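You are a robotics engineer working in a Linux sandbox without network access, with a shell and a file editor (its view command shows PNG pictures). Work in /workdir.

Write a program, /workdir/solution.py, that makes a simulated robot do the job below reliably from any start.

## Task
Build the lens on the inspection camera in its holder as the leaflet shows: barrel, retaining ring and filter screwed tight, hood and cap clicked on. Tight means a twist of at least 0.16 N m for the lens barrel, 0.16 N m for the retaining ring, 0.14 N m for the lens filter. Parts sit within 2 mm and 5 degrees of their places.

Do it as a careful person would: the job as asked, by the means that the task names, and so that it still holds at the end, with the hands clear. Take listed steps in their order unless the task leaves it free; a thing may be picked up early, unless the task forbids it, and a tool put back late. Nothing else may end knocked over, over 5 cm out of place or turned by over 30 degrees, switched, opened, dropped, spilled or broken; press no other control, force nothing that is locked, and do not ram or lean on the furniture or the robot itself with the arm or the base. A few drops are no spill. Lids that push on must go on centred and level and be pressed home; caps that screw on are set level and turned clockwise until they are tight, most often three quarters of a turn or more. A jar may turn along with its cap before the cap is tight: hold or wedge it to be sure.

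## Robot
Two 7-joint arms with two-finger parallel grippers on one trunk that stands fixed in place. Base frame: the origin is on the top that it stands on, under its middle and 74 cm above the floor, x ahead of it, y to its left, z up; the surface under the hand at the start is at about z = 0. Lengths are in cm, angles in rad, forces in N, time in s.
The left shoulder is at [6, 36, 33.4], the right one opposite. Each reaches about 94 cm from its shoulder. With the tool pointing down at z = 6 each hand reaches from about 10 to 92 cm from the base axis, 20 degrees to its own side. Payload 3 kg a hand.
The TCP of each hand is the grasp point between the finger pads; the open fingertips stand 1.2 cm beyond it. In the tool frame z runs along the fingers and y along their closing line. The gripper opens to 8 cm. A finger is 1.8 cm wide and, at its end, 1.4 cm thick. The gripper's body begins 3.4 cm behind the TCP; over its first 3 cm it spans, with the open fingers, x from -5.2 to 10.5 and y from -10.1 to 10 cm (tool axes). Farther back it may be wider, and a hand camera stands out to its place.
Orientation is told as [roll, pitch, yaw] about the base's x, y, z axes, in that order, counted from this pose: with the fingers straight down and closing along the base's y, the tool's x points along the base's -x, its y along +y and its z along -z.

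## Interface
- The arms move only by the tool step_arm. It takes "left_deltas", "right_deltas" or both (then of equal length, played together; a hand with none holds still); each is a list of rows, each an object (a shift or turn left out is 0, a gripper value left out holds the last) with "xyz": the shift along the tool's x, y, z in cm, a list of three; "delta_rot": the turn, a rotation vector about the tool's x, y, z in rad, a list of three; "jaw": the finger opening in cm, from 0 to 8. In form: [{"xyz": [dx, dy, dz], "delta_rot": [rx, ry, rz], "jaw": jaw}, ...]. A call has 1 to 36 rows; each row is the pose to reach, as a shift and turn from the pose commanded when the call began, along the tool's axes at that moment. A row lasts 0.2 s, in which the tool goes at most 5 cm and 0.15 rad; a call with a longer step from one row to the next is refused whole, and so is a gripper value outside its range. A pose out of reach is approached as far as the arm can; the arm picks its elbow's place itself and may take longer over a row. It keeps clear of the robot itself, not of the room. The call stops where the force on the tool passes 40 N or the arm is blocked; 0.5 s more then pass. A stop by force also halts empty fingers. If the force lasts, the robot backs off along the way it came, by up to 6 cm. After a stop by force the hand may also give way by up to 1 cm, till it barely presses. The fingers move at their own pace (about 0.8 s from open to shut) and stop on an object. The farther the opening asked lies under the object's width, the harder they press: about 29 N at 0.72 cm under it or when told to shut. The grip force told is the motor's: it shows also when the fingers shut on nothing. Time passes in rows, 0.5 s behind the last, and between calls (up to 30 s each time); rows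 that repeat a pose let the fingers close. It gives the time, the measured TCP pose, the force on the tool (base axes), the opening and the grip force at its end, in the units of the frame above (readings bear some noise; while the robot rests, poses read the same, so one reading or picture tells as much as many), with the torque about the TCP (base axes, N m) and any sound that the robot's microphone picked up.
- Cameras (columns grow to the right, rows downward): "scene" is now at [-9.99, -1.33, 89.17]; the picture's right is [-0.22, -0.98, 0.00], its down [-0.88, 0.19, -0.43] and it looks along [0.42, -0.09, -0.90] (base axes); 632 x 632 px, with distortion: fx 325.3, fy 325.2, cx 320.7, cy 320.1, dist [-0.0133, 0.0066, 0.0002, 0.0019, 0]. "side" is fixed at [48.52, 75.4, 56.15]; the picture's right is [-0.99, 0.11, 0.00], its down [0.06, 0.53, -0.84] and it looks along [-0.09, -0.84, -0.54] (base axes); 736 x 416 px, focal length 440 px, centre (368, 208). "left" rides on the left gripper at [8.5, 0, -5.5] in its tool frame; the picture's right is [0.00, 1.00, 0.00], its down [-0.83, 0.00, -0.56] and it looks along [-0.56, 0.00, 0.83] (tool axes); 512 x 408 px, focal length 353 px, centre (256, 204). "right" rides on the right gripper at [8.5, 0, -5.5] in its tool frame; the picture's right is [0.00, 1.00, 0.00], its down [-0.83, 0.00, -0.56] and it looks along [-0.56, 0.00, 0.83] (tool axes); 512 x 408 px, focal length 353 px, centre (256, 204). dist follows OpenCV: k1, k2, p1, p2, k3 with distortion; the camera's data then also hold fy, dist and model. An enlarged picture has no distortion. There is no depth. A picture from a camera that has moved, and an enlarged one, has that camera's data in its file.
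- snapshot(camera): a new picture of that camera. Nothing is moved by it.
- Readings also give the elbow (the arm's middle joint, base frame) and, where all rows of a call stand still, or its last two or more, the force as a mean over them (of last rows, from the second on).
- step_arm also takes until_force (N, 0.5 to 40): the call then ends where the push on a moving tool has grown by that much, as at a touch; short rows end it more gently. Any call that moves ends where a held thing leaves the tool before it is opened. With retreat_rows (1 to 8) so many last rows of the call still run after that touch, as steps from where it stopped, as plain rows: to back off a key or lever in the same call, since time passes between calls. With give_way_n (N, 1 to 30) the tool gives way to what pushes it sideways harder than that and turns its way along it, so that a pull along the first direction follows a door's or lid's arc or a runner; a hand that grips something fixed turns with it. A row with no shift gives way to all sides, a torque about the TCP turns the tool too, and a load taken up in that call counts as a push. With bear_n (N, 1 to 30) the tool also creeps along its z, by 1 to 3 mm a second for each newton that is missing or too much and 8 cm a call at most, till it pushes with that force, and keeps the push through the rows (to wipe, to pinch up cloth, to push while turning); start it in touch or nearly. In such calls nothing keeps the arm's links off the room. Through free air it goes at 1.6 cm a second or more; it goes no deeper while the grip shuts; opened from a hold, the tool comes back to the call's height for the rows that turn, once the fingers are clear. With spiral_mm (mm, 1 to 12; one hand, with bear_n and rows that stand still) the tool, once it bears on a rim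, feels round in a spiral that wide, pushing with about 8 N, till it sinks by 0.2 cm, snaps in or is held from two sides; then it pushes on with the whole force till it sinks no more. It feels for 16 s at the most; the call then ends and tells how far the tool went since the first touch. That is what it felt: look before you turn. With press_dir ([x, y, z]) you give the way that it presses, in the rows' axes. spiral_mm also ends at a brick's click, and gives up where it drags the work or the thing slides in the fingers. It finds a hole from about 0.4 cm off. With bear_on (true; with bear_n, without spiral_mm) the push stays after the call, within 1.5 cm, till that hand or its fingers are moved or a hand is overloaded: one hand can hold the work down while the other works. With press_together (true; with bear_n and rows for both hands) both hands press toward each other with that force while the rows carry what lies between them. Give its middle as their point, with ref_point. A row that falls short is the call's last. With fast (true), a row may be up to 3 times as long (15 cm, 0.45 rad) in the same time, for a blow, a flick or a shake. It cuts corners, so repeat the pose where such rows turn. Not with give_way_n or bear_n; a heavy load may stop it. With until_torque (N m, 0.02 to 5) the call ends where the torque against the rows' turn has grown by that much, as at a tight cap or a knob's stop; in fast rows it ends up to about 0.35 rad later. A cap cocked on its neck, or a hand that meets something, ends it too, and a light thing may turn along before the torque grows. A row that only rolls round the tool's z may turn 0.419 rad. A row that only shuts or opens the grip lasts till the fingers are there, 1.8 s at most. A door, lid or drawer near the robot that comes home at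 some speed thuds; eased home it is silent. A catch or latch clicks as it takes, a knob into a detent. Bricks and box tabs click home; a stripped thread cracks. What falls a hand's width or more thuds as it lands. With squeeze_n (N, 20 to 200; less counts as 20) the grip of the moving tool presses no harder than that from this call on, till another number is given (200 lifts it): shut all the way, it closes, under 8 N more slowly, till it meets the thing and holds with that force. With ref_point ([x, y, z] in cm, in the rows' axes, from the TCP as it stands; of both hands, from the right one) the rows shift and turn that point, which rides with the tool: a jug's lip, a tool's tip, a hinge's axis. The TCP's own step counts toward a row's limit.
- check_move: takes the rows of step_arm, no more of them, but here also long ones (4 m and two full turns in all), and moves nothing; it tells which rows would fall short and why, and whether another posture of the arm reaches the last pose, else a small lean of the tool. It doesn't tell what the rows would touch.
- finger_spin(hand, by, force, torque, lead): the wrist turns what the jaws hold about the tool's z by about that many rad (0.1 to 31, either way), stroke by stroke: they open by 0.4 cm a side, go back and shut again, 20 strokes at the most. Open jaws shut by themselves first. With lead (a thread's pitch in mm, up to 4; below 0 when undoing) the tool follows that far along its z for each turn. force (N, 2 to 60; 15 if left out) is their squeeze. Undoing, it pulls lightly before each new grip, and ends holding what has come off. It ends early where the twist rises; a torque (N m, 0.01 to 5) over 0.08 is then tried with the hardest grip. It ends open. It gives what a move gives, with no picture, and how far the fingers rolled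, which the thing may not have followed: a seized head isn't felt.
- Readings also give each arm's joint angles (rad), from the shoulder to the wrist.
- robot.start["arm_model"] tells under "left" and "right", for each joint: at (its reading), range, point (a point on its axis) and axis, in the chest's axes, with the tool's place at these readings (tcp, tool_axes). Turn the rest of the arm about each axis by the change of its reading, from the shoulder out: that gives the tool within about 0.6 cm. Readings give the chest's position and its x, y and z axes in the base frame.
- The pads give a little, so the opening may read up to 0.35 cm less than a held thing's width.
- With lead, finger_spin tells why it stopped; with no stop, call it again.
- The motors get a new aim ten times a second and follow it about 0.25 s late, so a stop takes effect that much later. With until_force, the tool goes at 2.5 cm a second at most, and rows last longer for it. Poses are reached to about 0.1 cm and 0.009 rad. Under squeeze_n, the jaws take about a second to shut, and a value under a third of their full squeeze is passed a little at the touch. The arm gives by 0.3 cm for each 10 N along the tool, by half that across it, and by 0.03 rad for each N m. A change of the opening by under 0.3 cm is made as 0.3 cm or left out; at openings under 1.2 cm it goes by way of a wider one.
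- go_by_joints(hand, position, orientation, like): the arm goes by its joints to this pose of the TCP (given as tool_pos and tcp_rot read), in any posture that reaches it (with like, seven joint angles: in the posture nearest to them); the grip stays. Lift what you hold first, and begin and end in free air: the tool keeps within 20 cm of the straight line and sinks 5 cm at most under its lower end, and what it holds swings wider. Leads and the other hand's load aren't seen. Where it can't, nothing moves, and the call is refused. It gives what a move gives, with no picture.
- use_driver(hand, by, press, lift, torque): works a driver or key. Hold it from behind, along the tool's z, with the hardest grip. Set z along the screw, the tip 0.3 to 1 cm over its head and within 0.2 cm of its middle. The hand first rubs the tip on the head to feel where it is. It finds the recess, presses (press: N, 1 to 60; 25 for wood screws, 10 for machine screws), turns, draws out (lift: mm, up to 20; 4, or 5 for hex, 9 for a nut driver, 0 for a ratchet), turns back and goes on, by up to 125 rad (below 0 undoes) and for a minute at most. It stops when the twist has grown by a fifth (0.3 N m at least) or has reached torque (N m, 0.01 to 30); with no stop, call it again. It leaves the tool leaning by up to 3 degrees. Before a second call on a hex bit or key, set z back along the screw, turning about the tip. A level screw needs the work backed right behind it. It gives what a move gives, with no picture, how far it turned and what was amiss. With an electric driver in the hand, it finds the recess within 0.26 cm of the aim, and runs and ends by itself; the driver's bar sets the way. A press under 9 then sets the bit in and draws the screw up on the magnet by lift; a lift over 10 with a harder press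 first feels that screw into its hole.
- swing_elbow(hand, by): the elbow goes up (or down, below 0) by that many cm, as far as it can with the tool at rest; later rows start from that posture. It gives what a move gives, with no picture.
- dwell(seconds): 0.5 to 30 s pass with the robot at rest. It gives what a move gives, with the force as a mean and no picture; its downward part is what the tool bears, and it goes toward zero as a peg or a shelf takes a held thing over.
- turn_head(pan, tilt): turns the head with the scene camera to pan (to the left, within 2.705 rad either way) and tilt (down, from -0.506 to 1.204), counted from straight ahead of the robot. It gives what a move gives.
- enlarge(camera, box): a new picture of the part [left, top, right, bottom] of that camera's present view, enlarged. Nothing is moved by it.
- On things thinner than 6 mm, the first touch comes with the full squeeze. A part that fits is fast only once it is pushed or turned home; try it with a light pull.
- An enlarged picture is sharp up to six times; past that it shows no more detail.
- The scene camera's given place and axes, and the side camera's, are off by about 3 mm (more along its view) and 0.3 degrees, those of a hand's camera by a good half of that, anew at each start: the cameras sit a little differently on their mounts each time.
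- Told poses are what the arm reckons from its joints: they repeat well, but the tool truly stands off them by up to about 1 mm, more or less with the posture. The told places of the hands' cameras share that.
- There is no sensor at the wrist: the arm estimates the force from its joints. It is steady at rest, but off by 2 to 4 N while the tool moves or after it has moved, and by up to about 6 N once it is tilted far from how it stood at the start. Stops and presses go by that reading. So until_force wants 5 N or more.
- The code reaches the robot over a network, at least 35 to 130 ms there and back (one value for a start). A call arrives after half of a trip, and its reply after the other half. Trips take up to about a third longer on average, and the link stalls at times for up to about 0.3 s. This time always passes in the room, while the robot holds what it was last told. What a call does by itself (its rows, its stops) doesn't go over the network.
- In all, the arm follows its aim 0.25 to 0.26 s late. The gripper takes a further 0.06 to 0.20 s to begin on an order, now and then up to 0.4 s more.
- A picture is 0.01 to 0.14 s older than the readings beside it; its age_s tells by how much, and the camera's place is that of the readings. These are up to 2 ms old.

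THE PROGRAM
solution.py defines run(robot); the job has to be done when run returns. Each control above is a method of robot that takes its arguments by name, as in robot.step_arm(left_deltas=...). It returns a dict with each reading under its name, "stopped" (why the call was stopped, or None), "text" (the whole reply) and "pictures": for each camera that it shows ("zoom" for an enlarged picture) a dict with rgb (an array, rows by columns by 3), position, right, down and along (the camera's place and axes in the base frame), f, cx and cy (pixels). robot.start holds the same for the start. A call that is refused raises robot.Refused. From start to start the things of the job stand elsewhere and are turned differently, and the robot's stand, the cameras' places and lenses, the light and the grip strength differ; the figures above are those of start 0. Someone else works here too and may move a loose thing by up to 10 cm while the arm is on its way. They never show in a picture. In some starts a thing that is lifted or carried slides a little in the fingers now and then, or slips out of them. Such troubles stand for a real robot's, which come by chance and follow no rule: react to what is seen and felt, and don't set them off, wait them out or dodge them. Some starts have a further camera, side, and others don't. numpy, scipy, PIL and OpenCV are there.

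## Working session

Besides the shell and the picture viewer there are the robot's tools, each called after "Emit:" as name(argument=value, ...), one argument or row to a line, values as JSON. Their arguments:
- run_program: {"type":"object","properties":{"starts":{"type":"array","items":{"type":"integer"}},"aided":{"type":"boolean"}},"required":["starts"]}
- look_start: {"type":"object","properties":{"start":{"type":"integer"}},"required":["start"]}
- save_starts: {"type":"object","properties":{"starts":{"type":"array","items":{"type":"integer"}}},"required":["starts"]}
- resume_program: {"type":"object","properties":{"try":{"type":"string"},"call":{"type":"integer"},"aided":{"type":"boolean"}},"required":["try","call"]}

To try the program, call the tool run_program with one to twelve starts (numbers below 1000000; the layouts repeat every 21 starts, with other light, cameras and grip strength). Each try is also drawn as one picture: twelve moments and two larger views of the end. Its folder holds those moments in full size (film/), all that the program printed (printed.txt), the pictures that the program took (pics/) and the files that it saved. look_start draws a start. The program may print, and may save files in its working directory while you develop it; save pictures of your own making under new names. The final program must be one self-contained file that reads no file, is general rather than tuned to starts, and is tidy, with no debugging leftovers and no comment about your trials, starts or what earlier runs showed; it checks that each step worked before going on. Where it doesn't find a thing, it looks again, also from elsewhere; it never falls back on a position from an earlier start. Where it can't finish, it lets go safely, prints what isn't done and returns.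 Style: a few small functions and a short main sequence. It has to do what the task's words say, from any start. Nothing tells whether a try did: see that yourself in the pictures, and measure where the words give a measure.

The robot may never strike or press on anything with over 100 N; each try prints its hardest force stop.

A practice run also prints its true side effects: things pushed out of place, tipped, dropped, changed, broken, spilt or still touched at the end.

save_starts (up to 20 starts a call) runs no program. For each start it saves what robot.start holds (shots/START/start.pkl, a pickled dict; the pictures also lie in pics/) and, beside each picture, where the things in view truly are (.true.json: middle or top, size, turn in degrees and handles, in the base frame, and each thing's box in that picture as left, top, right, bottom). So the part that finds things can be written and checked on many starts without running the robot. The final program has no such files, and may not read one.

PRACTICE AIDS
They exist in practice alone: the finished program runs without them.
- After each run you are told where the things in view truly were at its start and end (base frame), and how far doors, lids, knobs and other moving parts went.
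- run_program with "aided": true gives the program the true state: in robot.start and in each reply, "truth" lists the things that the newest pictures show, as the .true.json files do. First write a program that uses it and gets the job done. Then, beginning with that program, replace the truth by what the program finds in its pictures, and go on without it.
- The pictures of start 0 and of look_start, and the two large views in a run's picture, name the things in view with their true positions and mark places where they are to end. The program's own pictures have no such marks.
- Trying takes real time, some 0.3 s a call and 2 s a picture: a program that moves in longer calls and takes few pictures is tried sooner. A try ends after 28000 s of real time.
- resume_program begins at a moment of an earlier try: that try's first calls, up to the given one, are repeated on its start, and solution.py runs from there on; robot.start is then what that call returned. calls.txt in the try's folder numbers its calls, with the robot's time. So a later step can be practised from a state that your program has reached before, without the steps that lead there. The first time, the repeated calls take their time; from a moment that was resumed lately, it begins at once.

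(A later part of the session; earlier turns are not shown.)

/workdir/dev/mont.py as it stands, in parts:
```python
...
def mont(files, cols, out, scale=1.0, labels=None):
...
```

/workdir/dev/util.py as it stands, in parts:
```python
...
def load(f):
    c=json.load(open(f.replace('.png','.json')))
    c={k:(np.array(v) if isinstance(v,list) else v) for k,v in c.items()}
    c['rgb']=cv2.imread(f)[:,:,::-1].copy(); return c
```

View /workdir/out/l.png

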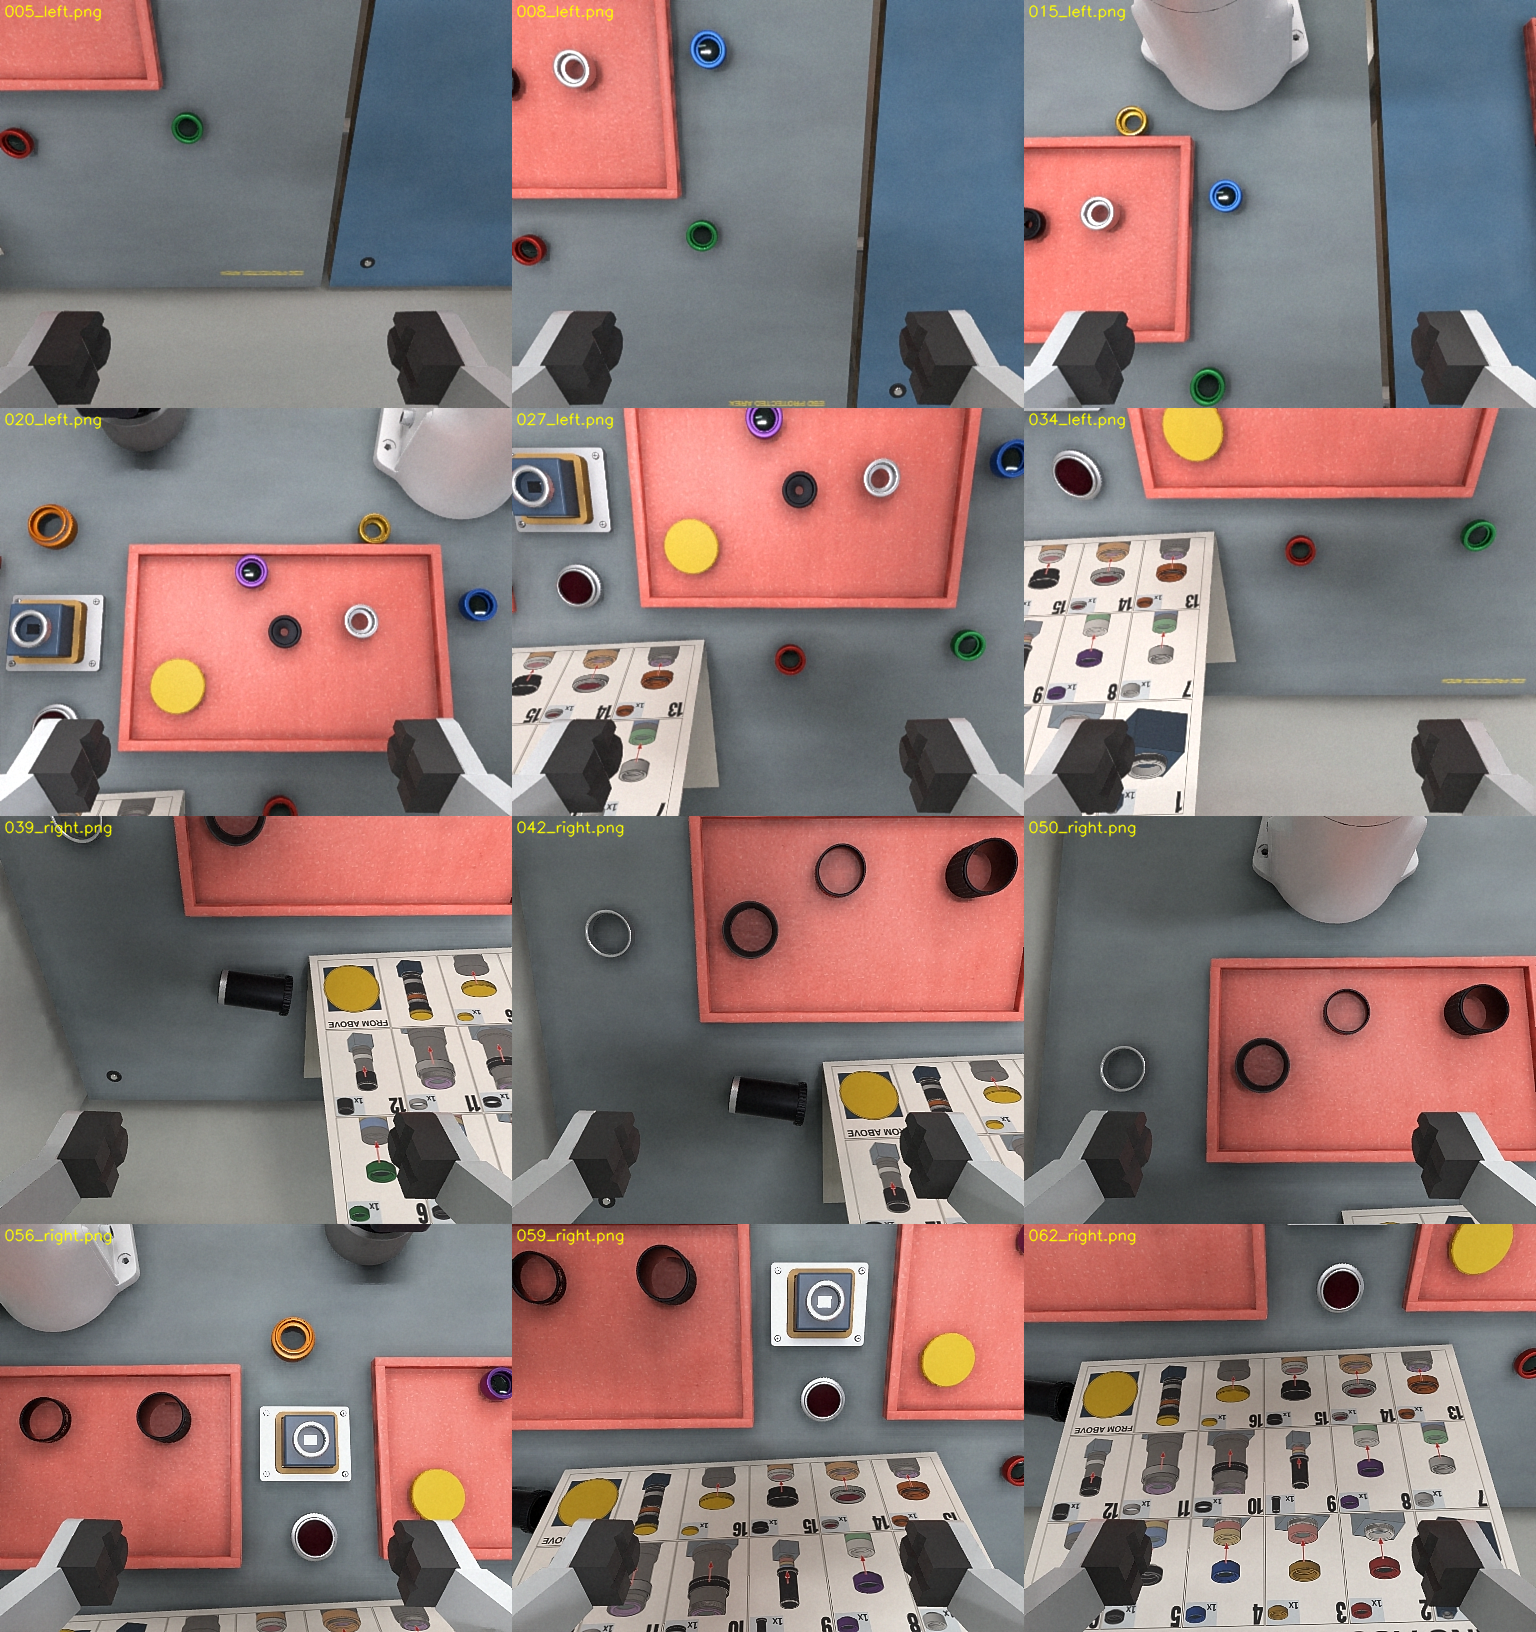

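```bash
cd /workdir && ls . src dev runs && cat src/a_head.py src/c_vision.py src/d_arm.py dev/e1.py
```

```text
.:
dev
out
pics
runs
shots
solution.py
src
start0

dev:
cal0.py
e1.py
fit0.py
lib0.py
mont.py
shape0.py
truth.pkl
util.py

runs:
003_start0
004_start0
005_start0
006_start15
006_start18
007_start13
008_start17
009_start20

src:
a_head.py
c_vision.py
d_arm.py
"""Builds the lens on the inspection camera, part by part in the leaflet's order.

Lengths are in cm and angles in rad, in the base frame. Every part is a solid of revolution: it is
found and measured by fitting the outline of its cross-section to the hand cameras' pictures.
"""
import itertools
import math
from dataclasses import dataclass, replace

import cv2
import numpy as np
from scipy.optimize import least_squares
from scipy.spatial.transform import Rotation

UP = np.array([0.0, 0.0, 1.0])
deg = math.radians


class Trouble(Exception):
    """A step did not work."""


# ---------------------------------------------------------------- geometry

def unit(v):
    v = np.asarray(v, float)
    return v / (np.linalg.norm(v, axis=-1, keepdims=True) + 1e-12)


def turn(rotvec):
    return cv2.Rodrigues(np.asarray(rotvec, float))[0]


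def rotvec(R):
    return Rotation.from_matrix(R).as_rotvec()


def heading(yaw):
    return np.array([math.cos(yaw), math.sin(yaw), 0.0])


def tool_axes(yaw, tilt=0.0):
    """Fingers down and closing level; a positive tilt lifts the hand's camera side."""
    return turn(yaw * UP) @ turn([0, tilt, 0]) @ np.diag([-1.0, 1.0, -1.0])


def axes_about(axis):
    x = unit(np.cross([0, 1, 0] if abs(axis[1]) < 0.9 else [1, 0, 0], axis))
    return np.stack([x, np.cross(axis, x), axis], 1)


def grid(*values):
    return np.stack(np.meshgrid(*values, indexing="ij"), -1).reshape(-1, len(values))


def span(reach, step):
    n = math.ceil(reach / step)
    return np.arange(-n, n + 1) * step


def apart(a, b):
    return math.hypot(a[0] - b[0], a[1] - b[1])


# ---------------------------------------------------------------- pictures

@dataclass
class Picture:
    position: np.ndarray
    axes: np.ndarray                # columns: right, down, along
    f: float
    centre: tuple
    rgb: np.ndarray = None

    def corrected(self, error):
        """The picture with its camera shifted and turned along its own axes."""
        return replace(self, position=self.position + self.axes @ error[:3], axes=self.axes @ turn(error[3:]))

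    def project(self, points):
        local = (points - self.position) @ self.axes
        return self.f * local[..., :2] / np.maximum(local[..., 2:], 0.1) + self.centre

    def scale(self, point):
        """Pixels per cm there."""
        return self.f / max((point - self.position) @ self.axes[:, 2], 0.1)


# ---------------------------------------------------------------- arms

CAMERA_PLACE = np.array([8.5, 0.0, -5.5])
CAMERA_AXES = turn([0, -0.5974, 0]) @ np.array([[0.0, -1.0, 0.0], [1.0, 0.0, 0.0], [0.0, 0.0, 1.0]])
TIP = 1.0                                   # the fingertips' end beyond the TCP
TWIST_RANGE = (deg(-200), deg(105))         # of the hand against the line from the shoulder


class Arm:
    """One arm with its gripper and hand camera."""

    def __init__(self, robot, name, readings):
        self.robot, self.name, self.readings = robot, name, readings
        self.side = 1 if name == "left" else -1
        model = robot.start["arm_model"][name]
        self.model = {key: np.array(value) for key, value in model.items()}
        self.chest = np.array(robot.start["chest position"])
        self.shoulder = self.model["point"][0] + self.chest
        self.camera_error = np.zeros(6)
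        self.offsets = [np.zeros(3)]
        self.aim = self.pose()

    def read(self, what):
        return self.readings[f"{self.name}_{what}"]

    def pose(self):
        R = Rotation.from_euler("xyz", self.read("tcp_rot")).as_matrix() @ tool_axes(0)
        return self.read("tool_pos") + np.median(self.offsets[-5:], 0), R

    def call(self, control, **arguments):
        reply = getattr(self.robot, control)(**arguments)
        self.readings.update(reply)
        return reply

    # -- pictures

    def picture(self, point=None, radius=None):
        """The whole view, or the enlarged surroundings of a point."""
        if point is None:
            told = self.robot.snapshot(camera=self.name)["pictures"][self.name]
        else:
            view = self.view(*self.pose())
            half = np.clip(view.scale(point) * radius, 20, 204) * np.array([512 / 408, 1])
            middle = np.clip(view.project(point), half, [512, 408] - half)
            box = [int(round(v)) for v in (*(middle - half), *(middle + half))]
            told = self.robot.enlarge(camera=self.name, box=box)["pictures"]["zoom"]
        axes = np.stack([told["right"], told["down"], told["along"]], 1)
        tcp = told["position"] - axes @ CAMERA_AXES.T @ CAMERA_PLACE
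        self.offsets.append(tcp - self.read("tool_pos"))
        picture = Picture(np.array(told["position"]), axes, told["f"], (told["cx"], told["cy"]), told["rgb"])
        return picture.corrected(self.camera_error)

    def view(self, p, R):
        """The camera as it would stand at this pose of the tool."""
        return Picture(p + R @ CAMERA_PLACE, R @ CAMERA_AXES, 353.0, (256, 204)).corrected(self.camera_error)

    # -- kinematics

    def bearing(self, p):
        return math.atan2(p[1] - self.shoulder[1], p[0] - self.shoulder[0])

    def facing(self, p, twist=0.0, tilt=0.0):
        """The tool's axes at p; with no twist the camera is on the shoulder's side."""
        return tool_axes(self.bearing(p) + self.side * twist, tilt)

    def twist_and_tilt(self, p, R):
        twist = self.side * (math.atan2(-R[0, 1], R[1, 1]) - self.bearing(p))
        cut = sum(TWIST_RANGE) / 2 - math.pi
        return (twist - cut) % math.tau + cut, math.atan2(R[2, 0], -R[2, 2])

    def chain(self, joints):
        """The joints' places and axes and the tool's pose at these joint angles."""
        R, t, places, axes = np.eye(3), self.chest, [], []
        for axis, place, angle in zip(self.model["axis"], self.model["point"], joints - self.model["at"]):
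            places.append(R @ place + t)
            axes.append(R @ axis)
            R = R @ turn(axis * angle)
            t = places[-1] - R @ place
        return np.array(places), np.array(axes), R @ self.model["tcp"] + t, R @ self.model["tool_axes"].T

    def postures(self, path, joints=None):
        """The joint angles along a path, or None where it leaves the arm's reach."""
        joints = np.array(self.read("joint angles")) if joints is None else joints
        result = []
        for p, R in path:
            for _ in range(8):
                places, axes, tcp, tool = self.chain(joints)
                error = np.r_[(p - tcp) / 100, cv2.Rodrigues(R @ tool.T)[0].ravel()]
                if np.linalg.norm(error) < 0.002:
                    break
                J = np.r_[np.cross(axes, tcp - places).T / 100, axes.T]
                joints = joints + J.T @ np.linalg.solve(J @ J.T + 1e-4 * np.eye(6), error)
                joints = np.clip(joints, self.model["range"][:, 0] + 0.02, self.model["range"][:, 1] - 0.02)
            else:
                return None
            result.append(joints)
        return result

    def sweep(self, start, end):
        """Poses from start to end that keep off the arm's base and within the wrist's range."""
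        ends = np.array([[*p, *self.twist_and_tilt(p, R), apart(p, self.shoulder)] for p, R in (start, end)])
        change = ends[1] - ends[0]
        swing = abs(change[3] + self.side * (self.bearing(end[0]) - self.bearing(start[0])))
        n = math.ceil(max(np.linalg.norm(change[:3]) / 3, math.hypot(swing, change[4]) / 0.11, 1))
        path = []
        for *p, twist, tilt, radius in np.linspace(*ends, n + 1)[1:-1]:
            p = p + heading(self.bearing(p)) * max(0, min(radius, 30) - apart(p, self.shoulder))
            path.append((p, self.facing(p, twist, tilt)))
        return path + [end]

    # -- moves

    def rows(self, path):
        p0, R0 = self.aim
        return [{"xyz": list(R0.T @ (p - p0)), "delta_rot": list(rotvec(R0.T @ R))} for p, R in path]

    def allows(self, path):
        """Whether the arm reaches the whole path without meeting the robot itself."""
        path = path[::-1][::math.ceil(len(path) / 36)][::-1]
        return "short" not in self.robot.check_move(**{f"{self.name}_deltas": self.rows(path)})["text"]

    def follow(self, path, step=4.5, jaw=None, **options):
        """Goes along a path; returns why it was stopped, if it was."""
        dense = []
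        for (p0, R0), (p, R) in zip([self.aim, *path], path):
            w = rotvec(R0.T @ R)
            n = math.ceil(max(np.linalg.norm(p - p0) / step, np.linalg.norm(w) / 0.14, 1))
            dense += [(p0 + (p - p0) * k / n, R0 @ turn(w * k / n)) for k in range(1, n + 1)]
        for first in range(0, len(dense), 36):
            part = dense[first:first + 36]
            rows = self.rows(part)
            if jaw is not None:
                rows[0]["jaw"] = jaw
            stopped = self.call("step_arm", **{f"{self.name}_deltas": rows}, **options)["stopped"]
            self.settle(None if stopped else part[-1])
            if stopped:
                return stopped
        return None

    def settle(self, aim=None):
        """Keeps track of the commanded pose, which the measured one follows only roughly."""
        p, R = self.pose()
        if aim is None or np.linalg.norm(p - aim[0]) > 0.3:
            self.aim = p, R
        else:
            self.aim = aim[0] + 0.3 * (p - aim[0]), turn(0.3 * rotvec(R @ aim[1].T)) @ aim[1]

    def go(self, path, **options):
        """Goes along a path through free air and checks that it arrived."""
        stopped = self.follow(path, **options)
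        if stopped or np.linalg.norm(self.pose()[0] - path[-1][0]) > 0.5:
            raise Trouble(f"the {self.name} hand did not arrive: {stopped or 'out of reach'}")

    def shifted(self, by):
        return self.aim[0] + by, self.aim[1]

    def grip(self, jaw, **options):
        self.follow([self.aim], jaw=jaw, **options)

    def park(self):
        """Up and aside, out of the other arm's way."""
        p = self.shoulder * [1, 1, 0] + 33 * heading(self.side * deg(20)) + 48 * UP
        if np.linalg.norm(self.aim[0] - p) > 1:
            raised = self.shifted(max(0, 36 - self.aim[0][2]) * UP)
            self.go([raised, *self.sweep(raised, (p, self.facing(p)))])


def run(robot):
    import pickle
    readings=dict(robot.start); arms=[Arm(robot,n,readings) for n in('left','right')]
    for a in arms: a.park()
    T={t['name']:t for t in robot.start['truth']}
    W=[];Z=[];cnt={}
    for a in arms:
        for y,tilts in((42,(0,20,42)),(13,(42,20,0))):
            for t in tilts:
                R=tool_axes(0,deg(t)); p=np.array([{0:27,20:29,42:29}[t],a.side*y,38.])-R@CAMERA_PLACE
                path=a.sweep(a.aim,(p,R)); q=a.postures(path)
                a.go(path,jaw=8); print(np.round(a.pose()[0]-p,2),a.read('joint angles'),None if q is None else np.round(q[-1],2))
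                pic=a.picture(); W.append((a.name,vars(pic)))
                for n,th in T.items():
                    c=np.array(th['centre']); u,v=pic.project(c)
                    if n not in('leaflet','kit tray') and 20<u<492 and 20<v<285 and cnt.get(n,0)<2:
                        cnt[n]=cnt.get(n,0)+1
                        Z.append((a.name,n,vars(a.picture(c+np.r_[np.random.randn(2)*.2,0],6 if 'barrel' in n else 4.2))))
        a.park()
    r=robot.snapshot(camera='scene')
    pickle.dump((T,W,Z,r.get('truth')),open('D.pkl','wb')); print(len(Z),len(cnt))
```

```bash
cd /workdir && cat dev/fit0.py dev/cal0.py dev/mont.py dev/util.py
```

```text
import numpy as np, cv2, math
from scipy.spatial.transform import Rotation as Rot
def unit(v): v=np.asarray(v,float); return v/np.linalg.norm(v,axis=-1,keepdims=True)
def proj(c,P):
    d=np.asarray(P,float)-c['position']; z=d@c['along']
    return np.stack([c['cx']+c['f']*(d@c['right'])/z,c['cy']+c['f']*(d@c['down'])/z],-1)
def frame(axis):
    x=unit(np.cross([0,1,0] if abs(axis[1])<.9 else [1,0,0],axis)); return np.stack([x,np.cross(axis,x),axis],1)
def outline(prof,eye,n=90):
    """points, tangents of the visible occluding contours; eye in part coordinates"""
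    p=np.array(prof,float); e=np.roll(p,-1,0)-p; nrm=unit(np.c_[e[:,1],-e[:,0]])
    rho,t0,h=math.hypot(*eye[:2]),math.atan2(eye[1],eye[0]),eye[2]
    th=np.linspace(0,2*np.pi,n,endpoint=False); P=[];T=[];K=[]
    for i,(r,z) in enumerate(p):
        if r<.01: continue
        a,b=nrm[i-1],nrm[i]
        if a[0]*b[1]-a[1]*b[0]>0:
            v=np.c_[rho*np.cos(th)-r,np.full(n,h-z)]
            t=th[(v@a)*(v@b)<0]+t0
            P.append(np.c_[r*np.cos(t),r*np.sin(t),t*0+z]); T.append(np.c_[-np.sin(t),np.cos(t),t*0]); K.append(t*0+i)
        if b[0]>.5:
            co=(b[0]*r+b[1]*(z-h))/(b[0]*rho+1e-9)
            if abs(co)<1:
                m=int(np.linalg.norm(e[i])*n/12); s=(np.arange(m)+.5)/max(m,1)
                for t in (t0+math.acos(co),t0-math.acos(co)):
                    q=p[i]+s[:,None]*e[i]; d=unit([e[i,0]*math.cos(t),e[i,0]*math.sin(t),e[i,1]])
                    P.append(np.c_[q[:,0]*math.cos(t),q[:,0]*math.sin(t),q[:,1]]); T.append(np.tile(d,(m,1))); K.append(s*0+i+.5)
    P,T,K=np.concatenate(P),np.concatenate(T),np.concatenate(K)
    z0=p[:,1].min()-.1
    mask=np.zeros((int((p[:,1].max()-z0)*100)+12,int(p[:,0].max()*100)+12),np.uint8)
    cv2.fillPoly(mask,[np.round((p-[0,z0])*100).astype(np.int32)],1); mask=cv2.erode(mask,np.ones((3,3)))
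    Q=P[:,None]+unit(eye-P)[:,None]*(np.linspace(.2,3,70)**2)[:,None]
    i=np.clip((Q[...,2]-z0)*100,0,mask.shape[0]-1).astype(int); j=np.minimum(np.hypot(Q[...,0],Q[...,1])*100,mask.shape[1]-1).astype(int)
    ok=~mask[i,j].any(1)
    return P[ok],T[ok],K[ok]
def prep(c):
    if 'img' not in c: c['img']=cv2.GaussianBlur(np.log(c['rgb'].astype(np.float32)+25),(0,0),.9)
    return c['img']
def sample(img,uv):
    return cv2.remap(img,(uv[...,0]-.5).astype(np.float32),(uv[...,1]-.5).astype(np.float32),cv2.INTER_LINEAR,borderMode=cv2.BORDER_REPLICATE)
def edges(c,P,T,reach):
    uv=proj(c,P); t=unit(proj(c,P+.01*T)-uv); n=np.c_[t[:,1],-t[:,0]]
    s=np.arange(-reach-1,reach+1.01,.5); img=prep(c)
    pr=sum(sample(img,uv[:,None]+s[:,None]*n[:,None]+k*t[:,None]) for k in(-2,0,2))/3
    g=np.linalg.norm(pr[:,2:]-pr[:,:-2],axis=2); s=s[1:-1]
    peak=np.zeros_like(g); peak[:,1:-1]=(g[:,1:-1]>=g[:,2:])&(g[:,1:-1]>g[:,:-2])
    k=np.clip(np.argmax(peak*np.sqrt(g)*np.exp(-(s/reach)**2),1),1,len(s)-2); i=np.arange(len(k))
    a,b,d=g[i,k-1],g[i,k],g[i,k+1]
    off=s[k]+.25*np.clip((a-d)/np.minimum(a-2*b+d,-1e-9),-1,1)
    H,W=img.shape[:2]; ins=(uv>3).all(1)&(uv<[W-3,H-3]).all(1)
    return uv+off[:,None]*n,n,peak[i,k]*np.clip(b/.06,0,1)**2*ins
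def draw(c,P,col=(0,255,0),im=None,k=1):
    if im is None: im=cv2.resize((255*(c['rgb'][:,:,::-1]/255.)**.7).astype('u1'),None,fx=k,fy=k,interpolation=cv2.INTER_CUBIC)
    for u,v in proj(c,P)*k:
        if 0<=u<im.shape[1] and 0<=v<im.shape[0]: im[int(v),int(u)]=col; im[int(v),max(0,int(u)-1)]=col
    return im
import sys; sys.path.insert(0,'dev')
import pickle
from fit0 import *
from lib0 import DOWN
from mont import mont
from scipy.optimize import least_squares
np.set_printoptions(precision=3,suppress=True,linewidth=160)
D=pickle.load(open('runs/008_start17/D.pkl','rb'))
def mount(a): return [(a[0],-.6),(a[0],-a[1]),(a[0]-a[1]*.3,-a[1]*.3),(a[0]-a[1],0),(a[2]+a[3],0),(a[2],-a[3]),(a[2],-.6)]
def fixc(c,x):
    C=np.stack([c['right'],c['down'],c['along']],1); C2=C@Rot.from_rotvec(x[3:6]).as_matrix()
    prep(c); return dict(c,position=c['position']+C@x[:3],right=C2[:,0],down=C2[:,1],along=C2[:,2])
ims=[]
for h in('right','left'):
    V=[d for d in D if d[0]=='mount' and d[1]==h]
    for _,_,c,r in V:
        R=Rot.from_euler('xyz',r[h+'_tcp_rot']).as_matrix()@DOWN
        print(R.T@(c['position']-r[h+'_tool_pos']),end=' ')
    print()
    x=np.r_[np.zeros(6),30.8,-7.8,5.2,1.72,.1,1.25,.12]
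    for reach in(25,15,10,6,4,3,3):
        obs=[]
        for _,_,c,r in V:
            cc=fixc(c,x); P,T,K=outline(mount(x[9:]),cc['position']-x[6:9])
            ok=(K>=1)&(K==K.round())&(K<=5); P,T,K=P[ok],T[ok],K[ok].astype(int)
            e,n,w=edges(cc,P+x[6:9],T,reach); obs.append((c,unit(P[:,:2]),K,e,n,w))
        def res(x,split=False):
            pr=np.array(mount(x[9:])); out=[]
            for c,u,K,e,n,w in obs:
                P=np.c_[u*pr[K,:1],pr[K,1]]+x[6:9]; out.append(((proj(fixc(c,x),P)-e)*n).sum(1)*np.sqrt(w))
            return out if split else np.r_[np.concatenate(out),x[:3]/.3,x[3:6]/.003,(x[9:]-[1.72,.1,1.25,.12])/(.001 if reach>9 else .03)]
        x=least_squares(res,x,loss='cauchy',f_scale=reach/4,x_scale=[1]*3+[.05]*3+[1]*7).x
    print(h,x,[float(np.round(np.median(abs(r)),2)) for r in res(x,True)])
    # single view fits
    for (c,u,K,e,n,w) in obs:
        pr=np.array(mount(x[9:])); cc=fixc(c,x)
        f=lambda p:((proj(cc,np.c_[u*pr[K,:1],pr[K,1]]+p)-e)*n).sum(1)*np.sqrt(w)
        p=least_squares(f,x[6:9],loss='cauchy').x; p2=least_squares(lambda q:f(np.r_[q,x[8]]),x[6:8],loss='cauchy').x
        print('  ',p-x[6:9],p2-x[6:8])
    for k in(1,5):
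        c=fixc(V[k][2],x); P,T,K=outline(mount(x[9:]),c['position']-x[6:9]); ims.append(draw(c,P+x[6:9]))
mont(ims,4,'out/l.png')
import sys, cv2, numpy as np
def mont(files, cols, out, scale=1.0, labels=None):
    ims=[cv2.imread(f) if isinstance(f,str) else f for f in files]
    ims=[cv2.resize(i,None,fx=scale,fy=scale,interpolation=cv2.INTER_AREA if scale<1 else cv2.INTER_CUBIC) for i in ims]
    h=max(i.shape[0] for i in ims); w=max(i.shape[1] for i in ims)
    rows=(len(ims)+cols-1)//cols
    M=np.zeros((rows*h,cols*w,3),np.uint8)
    for k,i in enumerate(ims):
        r,c=divmod(k,cols); M[r*h:r*h+i.shape[0],c*w:c*w+i.shape[1]]=i
        if labels: cv2.putText(M,str(labels[k]),(c*w+4,r*h+16),0,0.5,(0,255,255),1,cv2.LINE_AA)
    cv2.imwrite(out,M)
if __name__=='__main__':
    mont(sys.argv[4:],int(sys.argv[1]),sys.argv[3],float(sys.argv[2]),[f.split('/')[-1] for f in sys.argv[4:]])
import json, cv2, numpy as np, glob
def load(f):
    c=json.load(open(f.replace('.png','.json')))
    c={k:(np.array(v) if isinstance(v,list) else v) for k,v in c.items()}
    c['rgb']=cv2.imread(f)[:,:,::-1].copy(); return c
```

View /workdir/start0/pics/000_scene.png

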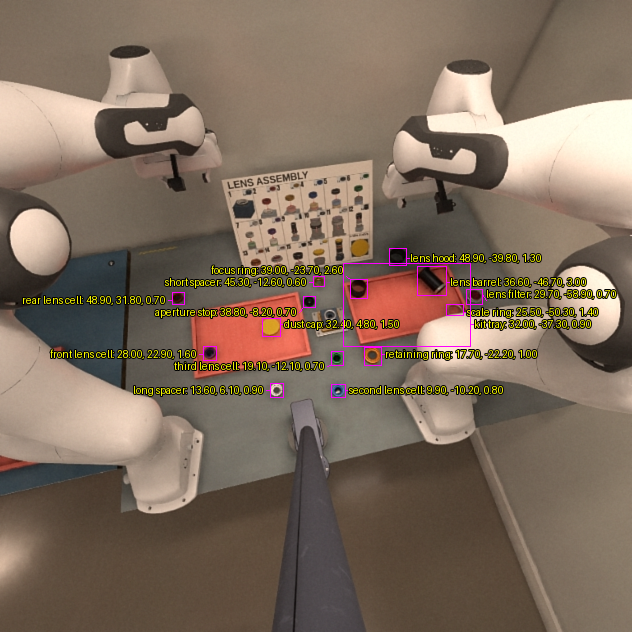

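```bash
cd /workdir && cat > dev/showD.py <<'E'
import sys,pickle,numpy as np,cv2
sys.path.insert(0,'dev'); from mont import mont
T,W,Z,tr=pickle.load(open(sys.argv[1]+'/D.pkl','rb'))
mont([w[1]['rgb'][:,:,::-1] for w in W],3,'out/w.png',1.0)
mont([z[2]['rgb'][:,:,::-1] for z in Z],6,'out/z.png',0.55,[z[1] for z in Z])
for n,t in T.items(): print(n,t)
print(Z[0][2]['rgb'].shape)
E
python3 dev/showD.py runs/009_start20
```

```text
rear lens cell {'name': 'rear lens cell', 'centre': [43.6, 15.5, 0.7], 'size': [3.4, 3.4, 1.4], 'yaw': 80.0, 'tilt': 0, 'foot_top_z': [0.0, 1.4]}
short spacer {'name': 'short spacer', 'centre': [14.6, 26.0, 0.6], 'size': [3.4, 3.4, 1.2], 'yaw': 35.0, 'tilt': 0, 'foot_top_z': [0.0, 1.2]}
second lens cell {'name': 'second lens cell', 'centre': [23.0, 36.4, 0.8], 'size': [3.4, 3.4, 1.6], 'yaw': -112.0, 'tilt': 0, 'foot_top_z': [0.0, 1.6]}
aperture stop {'name': 'aperture stop', 'centre': [25.8, 16.1, 1.5], 'size': [3.4, 3.4, 1.3], 'yaw': 67.0, 'tilt': 0, 'foot_top_z': [0.8, 2.1]}
third lens cell {'name': 'third lens cell', 'centre': [41.8, 34.9, 0.7], 'size': [3.4, 3.4, 1.4], 'yaw': 69.0, 'tilt': 0, 'foot_top_z': [0.0, 1.4]}
long spacer {'name': 'long spacer', 'centre': [24.8, 23.7, 1.7], 'size': [3.4, 3.4, 1.8], 'yaw': -115.0, 'tilt': 0, 'foot_top_z': [0.8, 2.6]}
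front lens cell {'name': 'front lens cell', 'centre': [19.6, 12.7, 1.6], 'size': [3.4, 3.4, 1.6], 'yaw': -14.0, 'tilt': 0, 'foot_top_z': [0.8, 2.4]}
iris ring {'name': 'iris ring', 'centre': [23.4, -35.2, 1.5], 'size': [4.7, 4.7, 1.4], 'yaw': 113.0, 'tilt': 0, 'foot_top_z': [0.8, 2.2]}
scale ring {'name': 'scale ring', 'centre': [29.4, -58.6, 0.6], 'size': [4.7, 4.7, 1.2], 'yaw': 21.0, 'tilt': 0, 'foot_top_z': [0.0, 1.2]}
focus ring {'name': 'focus ring', 'centre': [23.4, -22.3, 2.6], 'size': [4.7, 4.7, 3.6], 'yaw': 2.0, 'tilt': 0, 'foot_top_z': [0.8, 4.4]}
lens barrel {'name': 'lens barrel', 'centre': [47.2, -42.2, 2.2], 'size': [4.7, 4.7, 8.2], 'yaw': -97.0, 'tilt': 93, 'foot_top_z': [-0.3, 4.8]}
retaining ring {'name': 'retaining ring', 'centre': [14.3, -9.0, 1.0], 'size': [4.7, 4.7, 2.0], 'yaw': 179.0, 'tilt': 0, 'foot_top_z': [0.0, 2.0]}
lens filter {'name': 'lens filter', 'centre': [35.5, -7.0, 0.7], 'size': [4.7, 4.7, 1.4], 'yaw': -68.0, 'tilt': 0, 'foot_top_z': [0.0, 1.4]}
lens hood {'name': 'lens hood', 'centre': [29.0, -43.9, 2.1], 'size': [5.4, 5.4, 2.6], 'yaw': -109.0, 'tilt': 0, 'foot_top_z': [0.8, 3.4]}
dust cap {'name': 'dust cap', 'centre': [31.2, 5.4, 1.5], 'size': [5.3, 5.3, 1.3], 'yaw': -90.0, 'tilt': 0, 'foot_top_z': [0.8, 2.1]}
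leaflet {'name': 'leaflet', 'centre': [52.0, -14.5, 13.3], 'size': [42.0, 19.3, 26.5], 'yaw': -87.0, 'tilt': 0, 'foot_top_z': [0.0, 26.5]}
(408, 512, 3)
```

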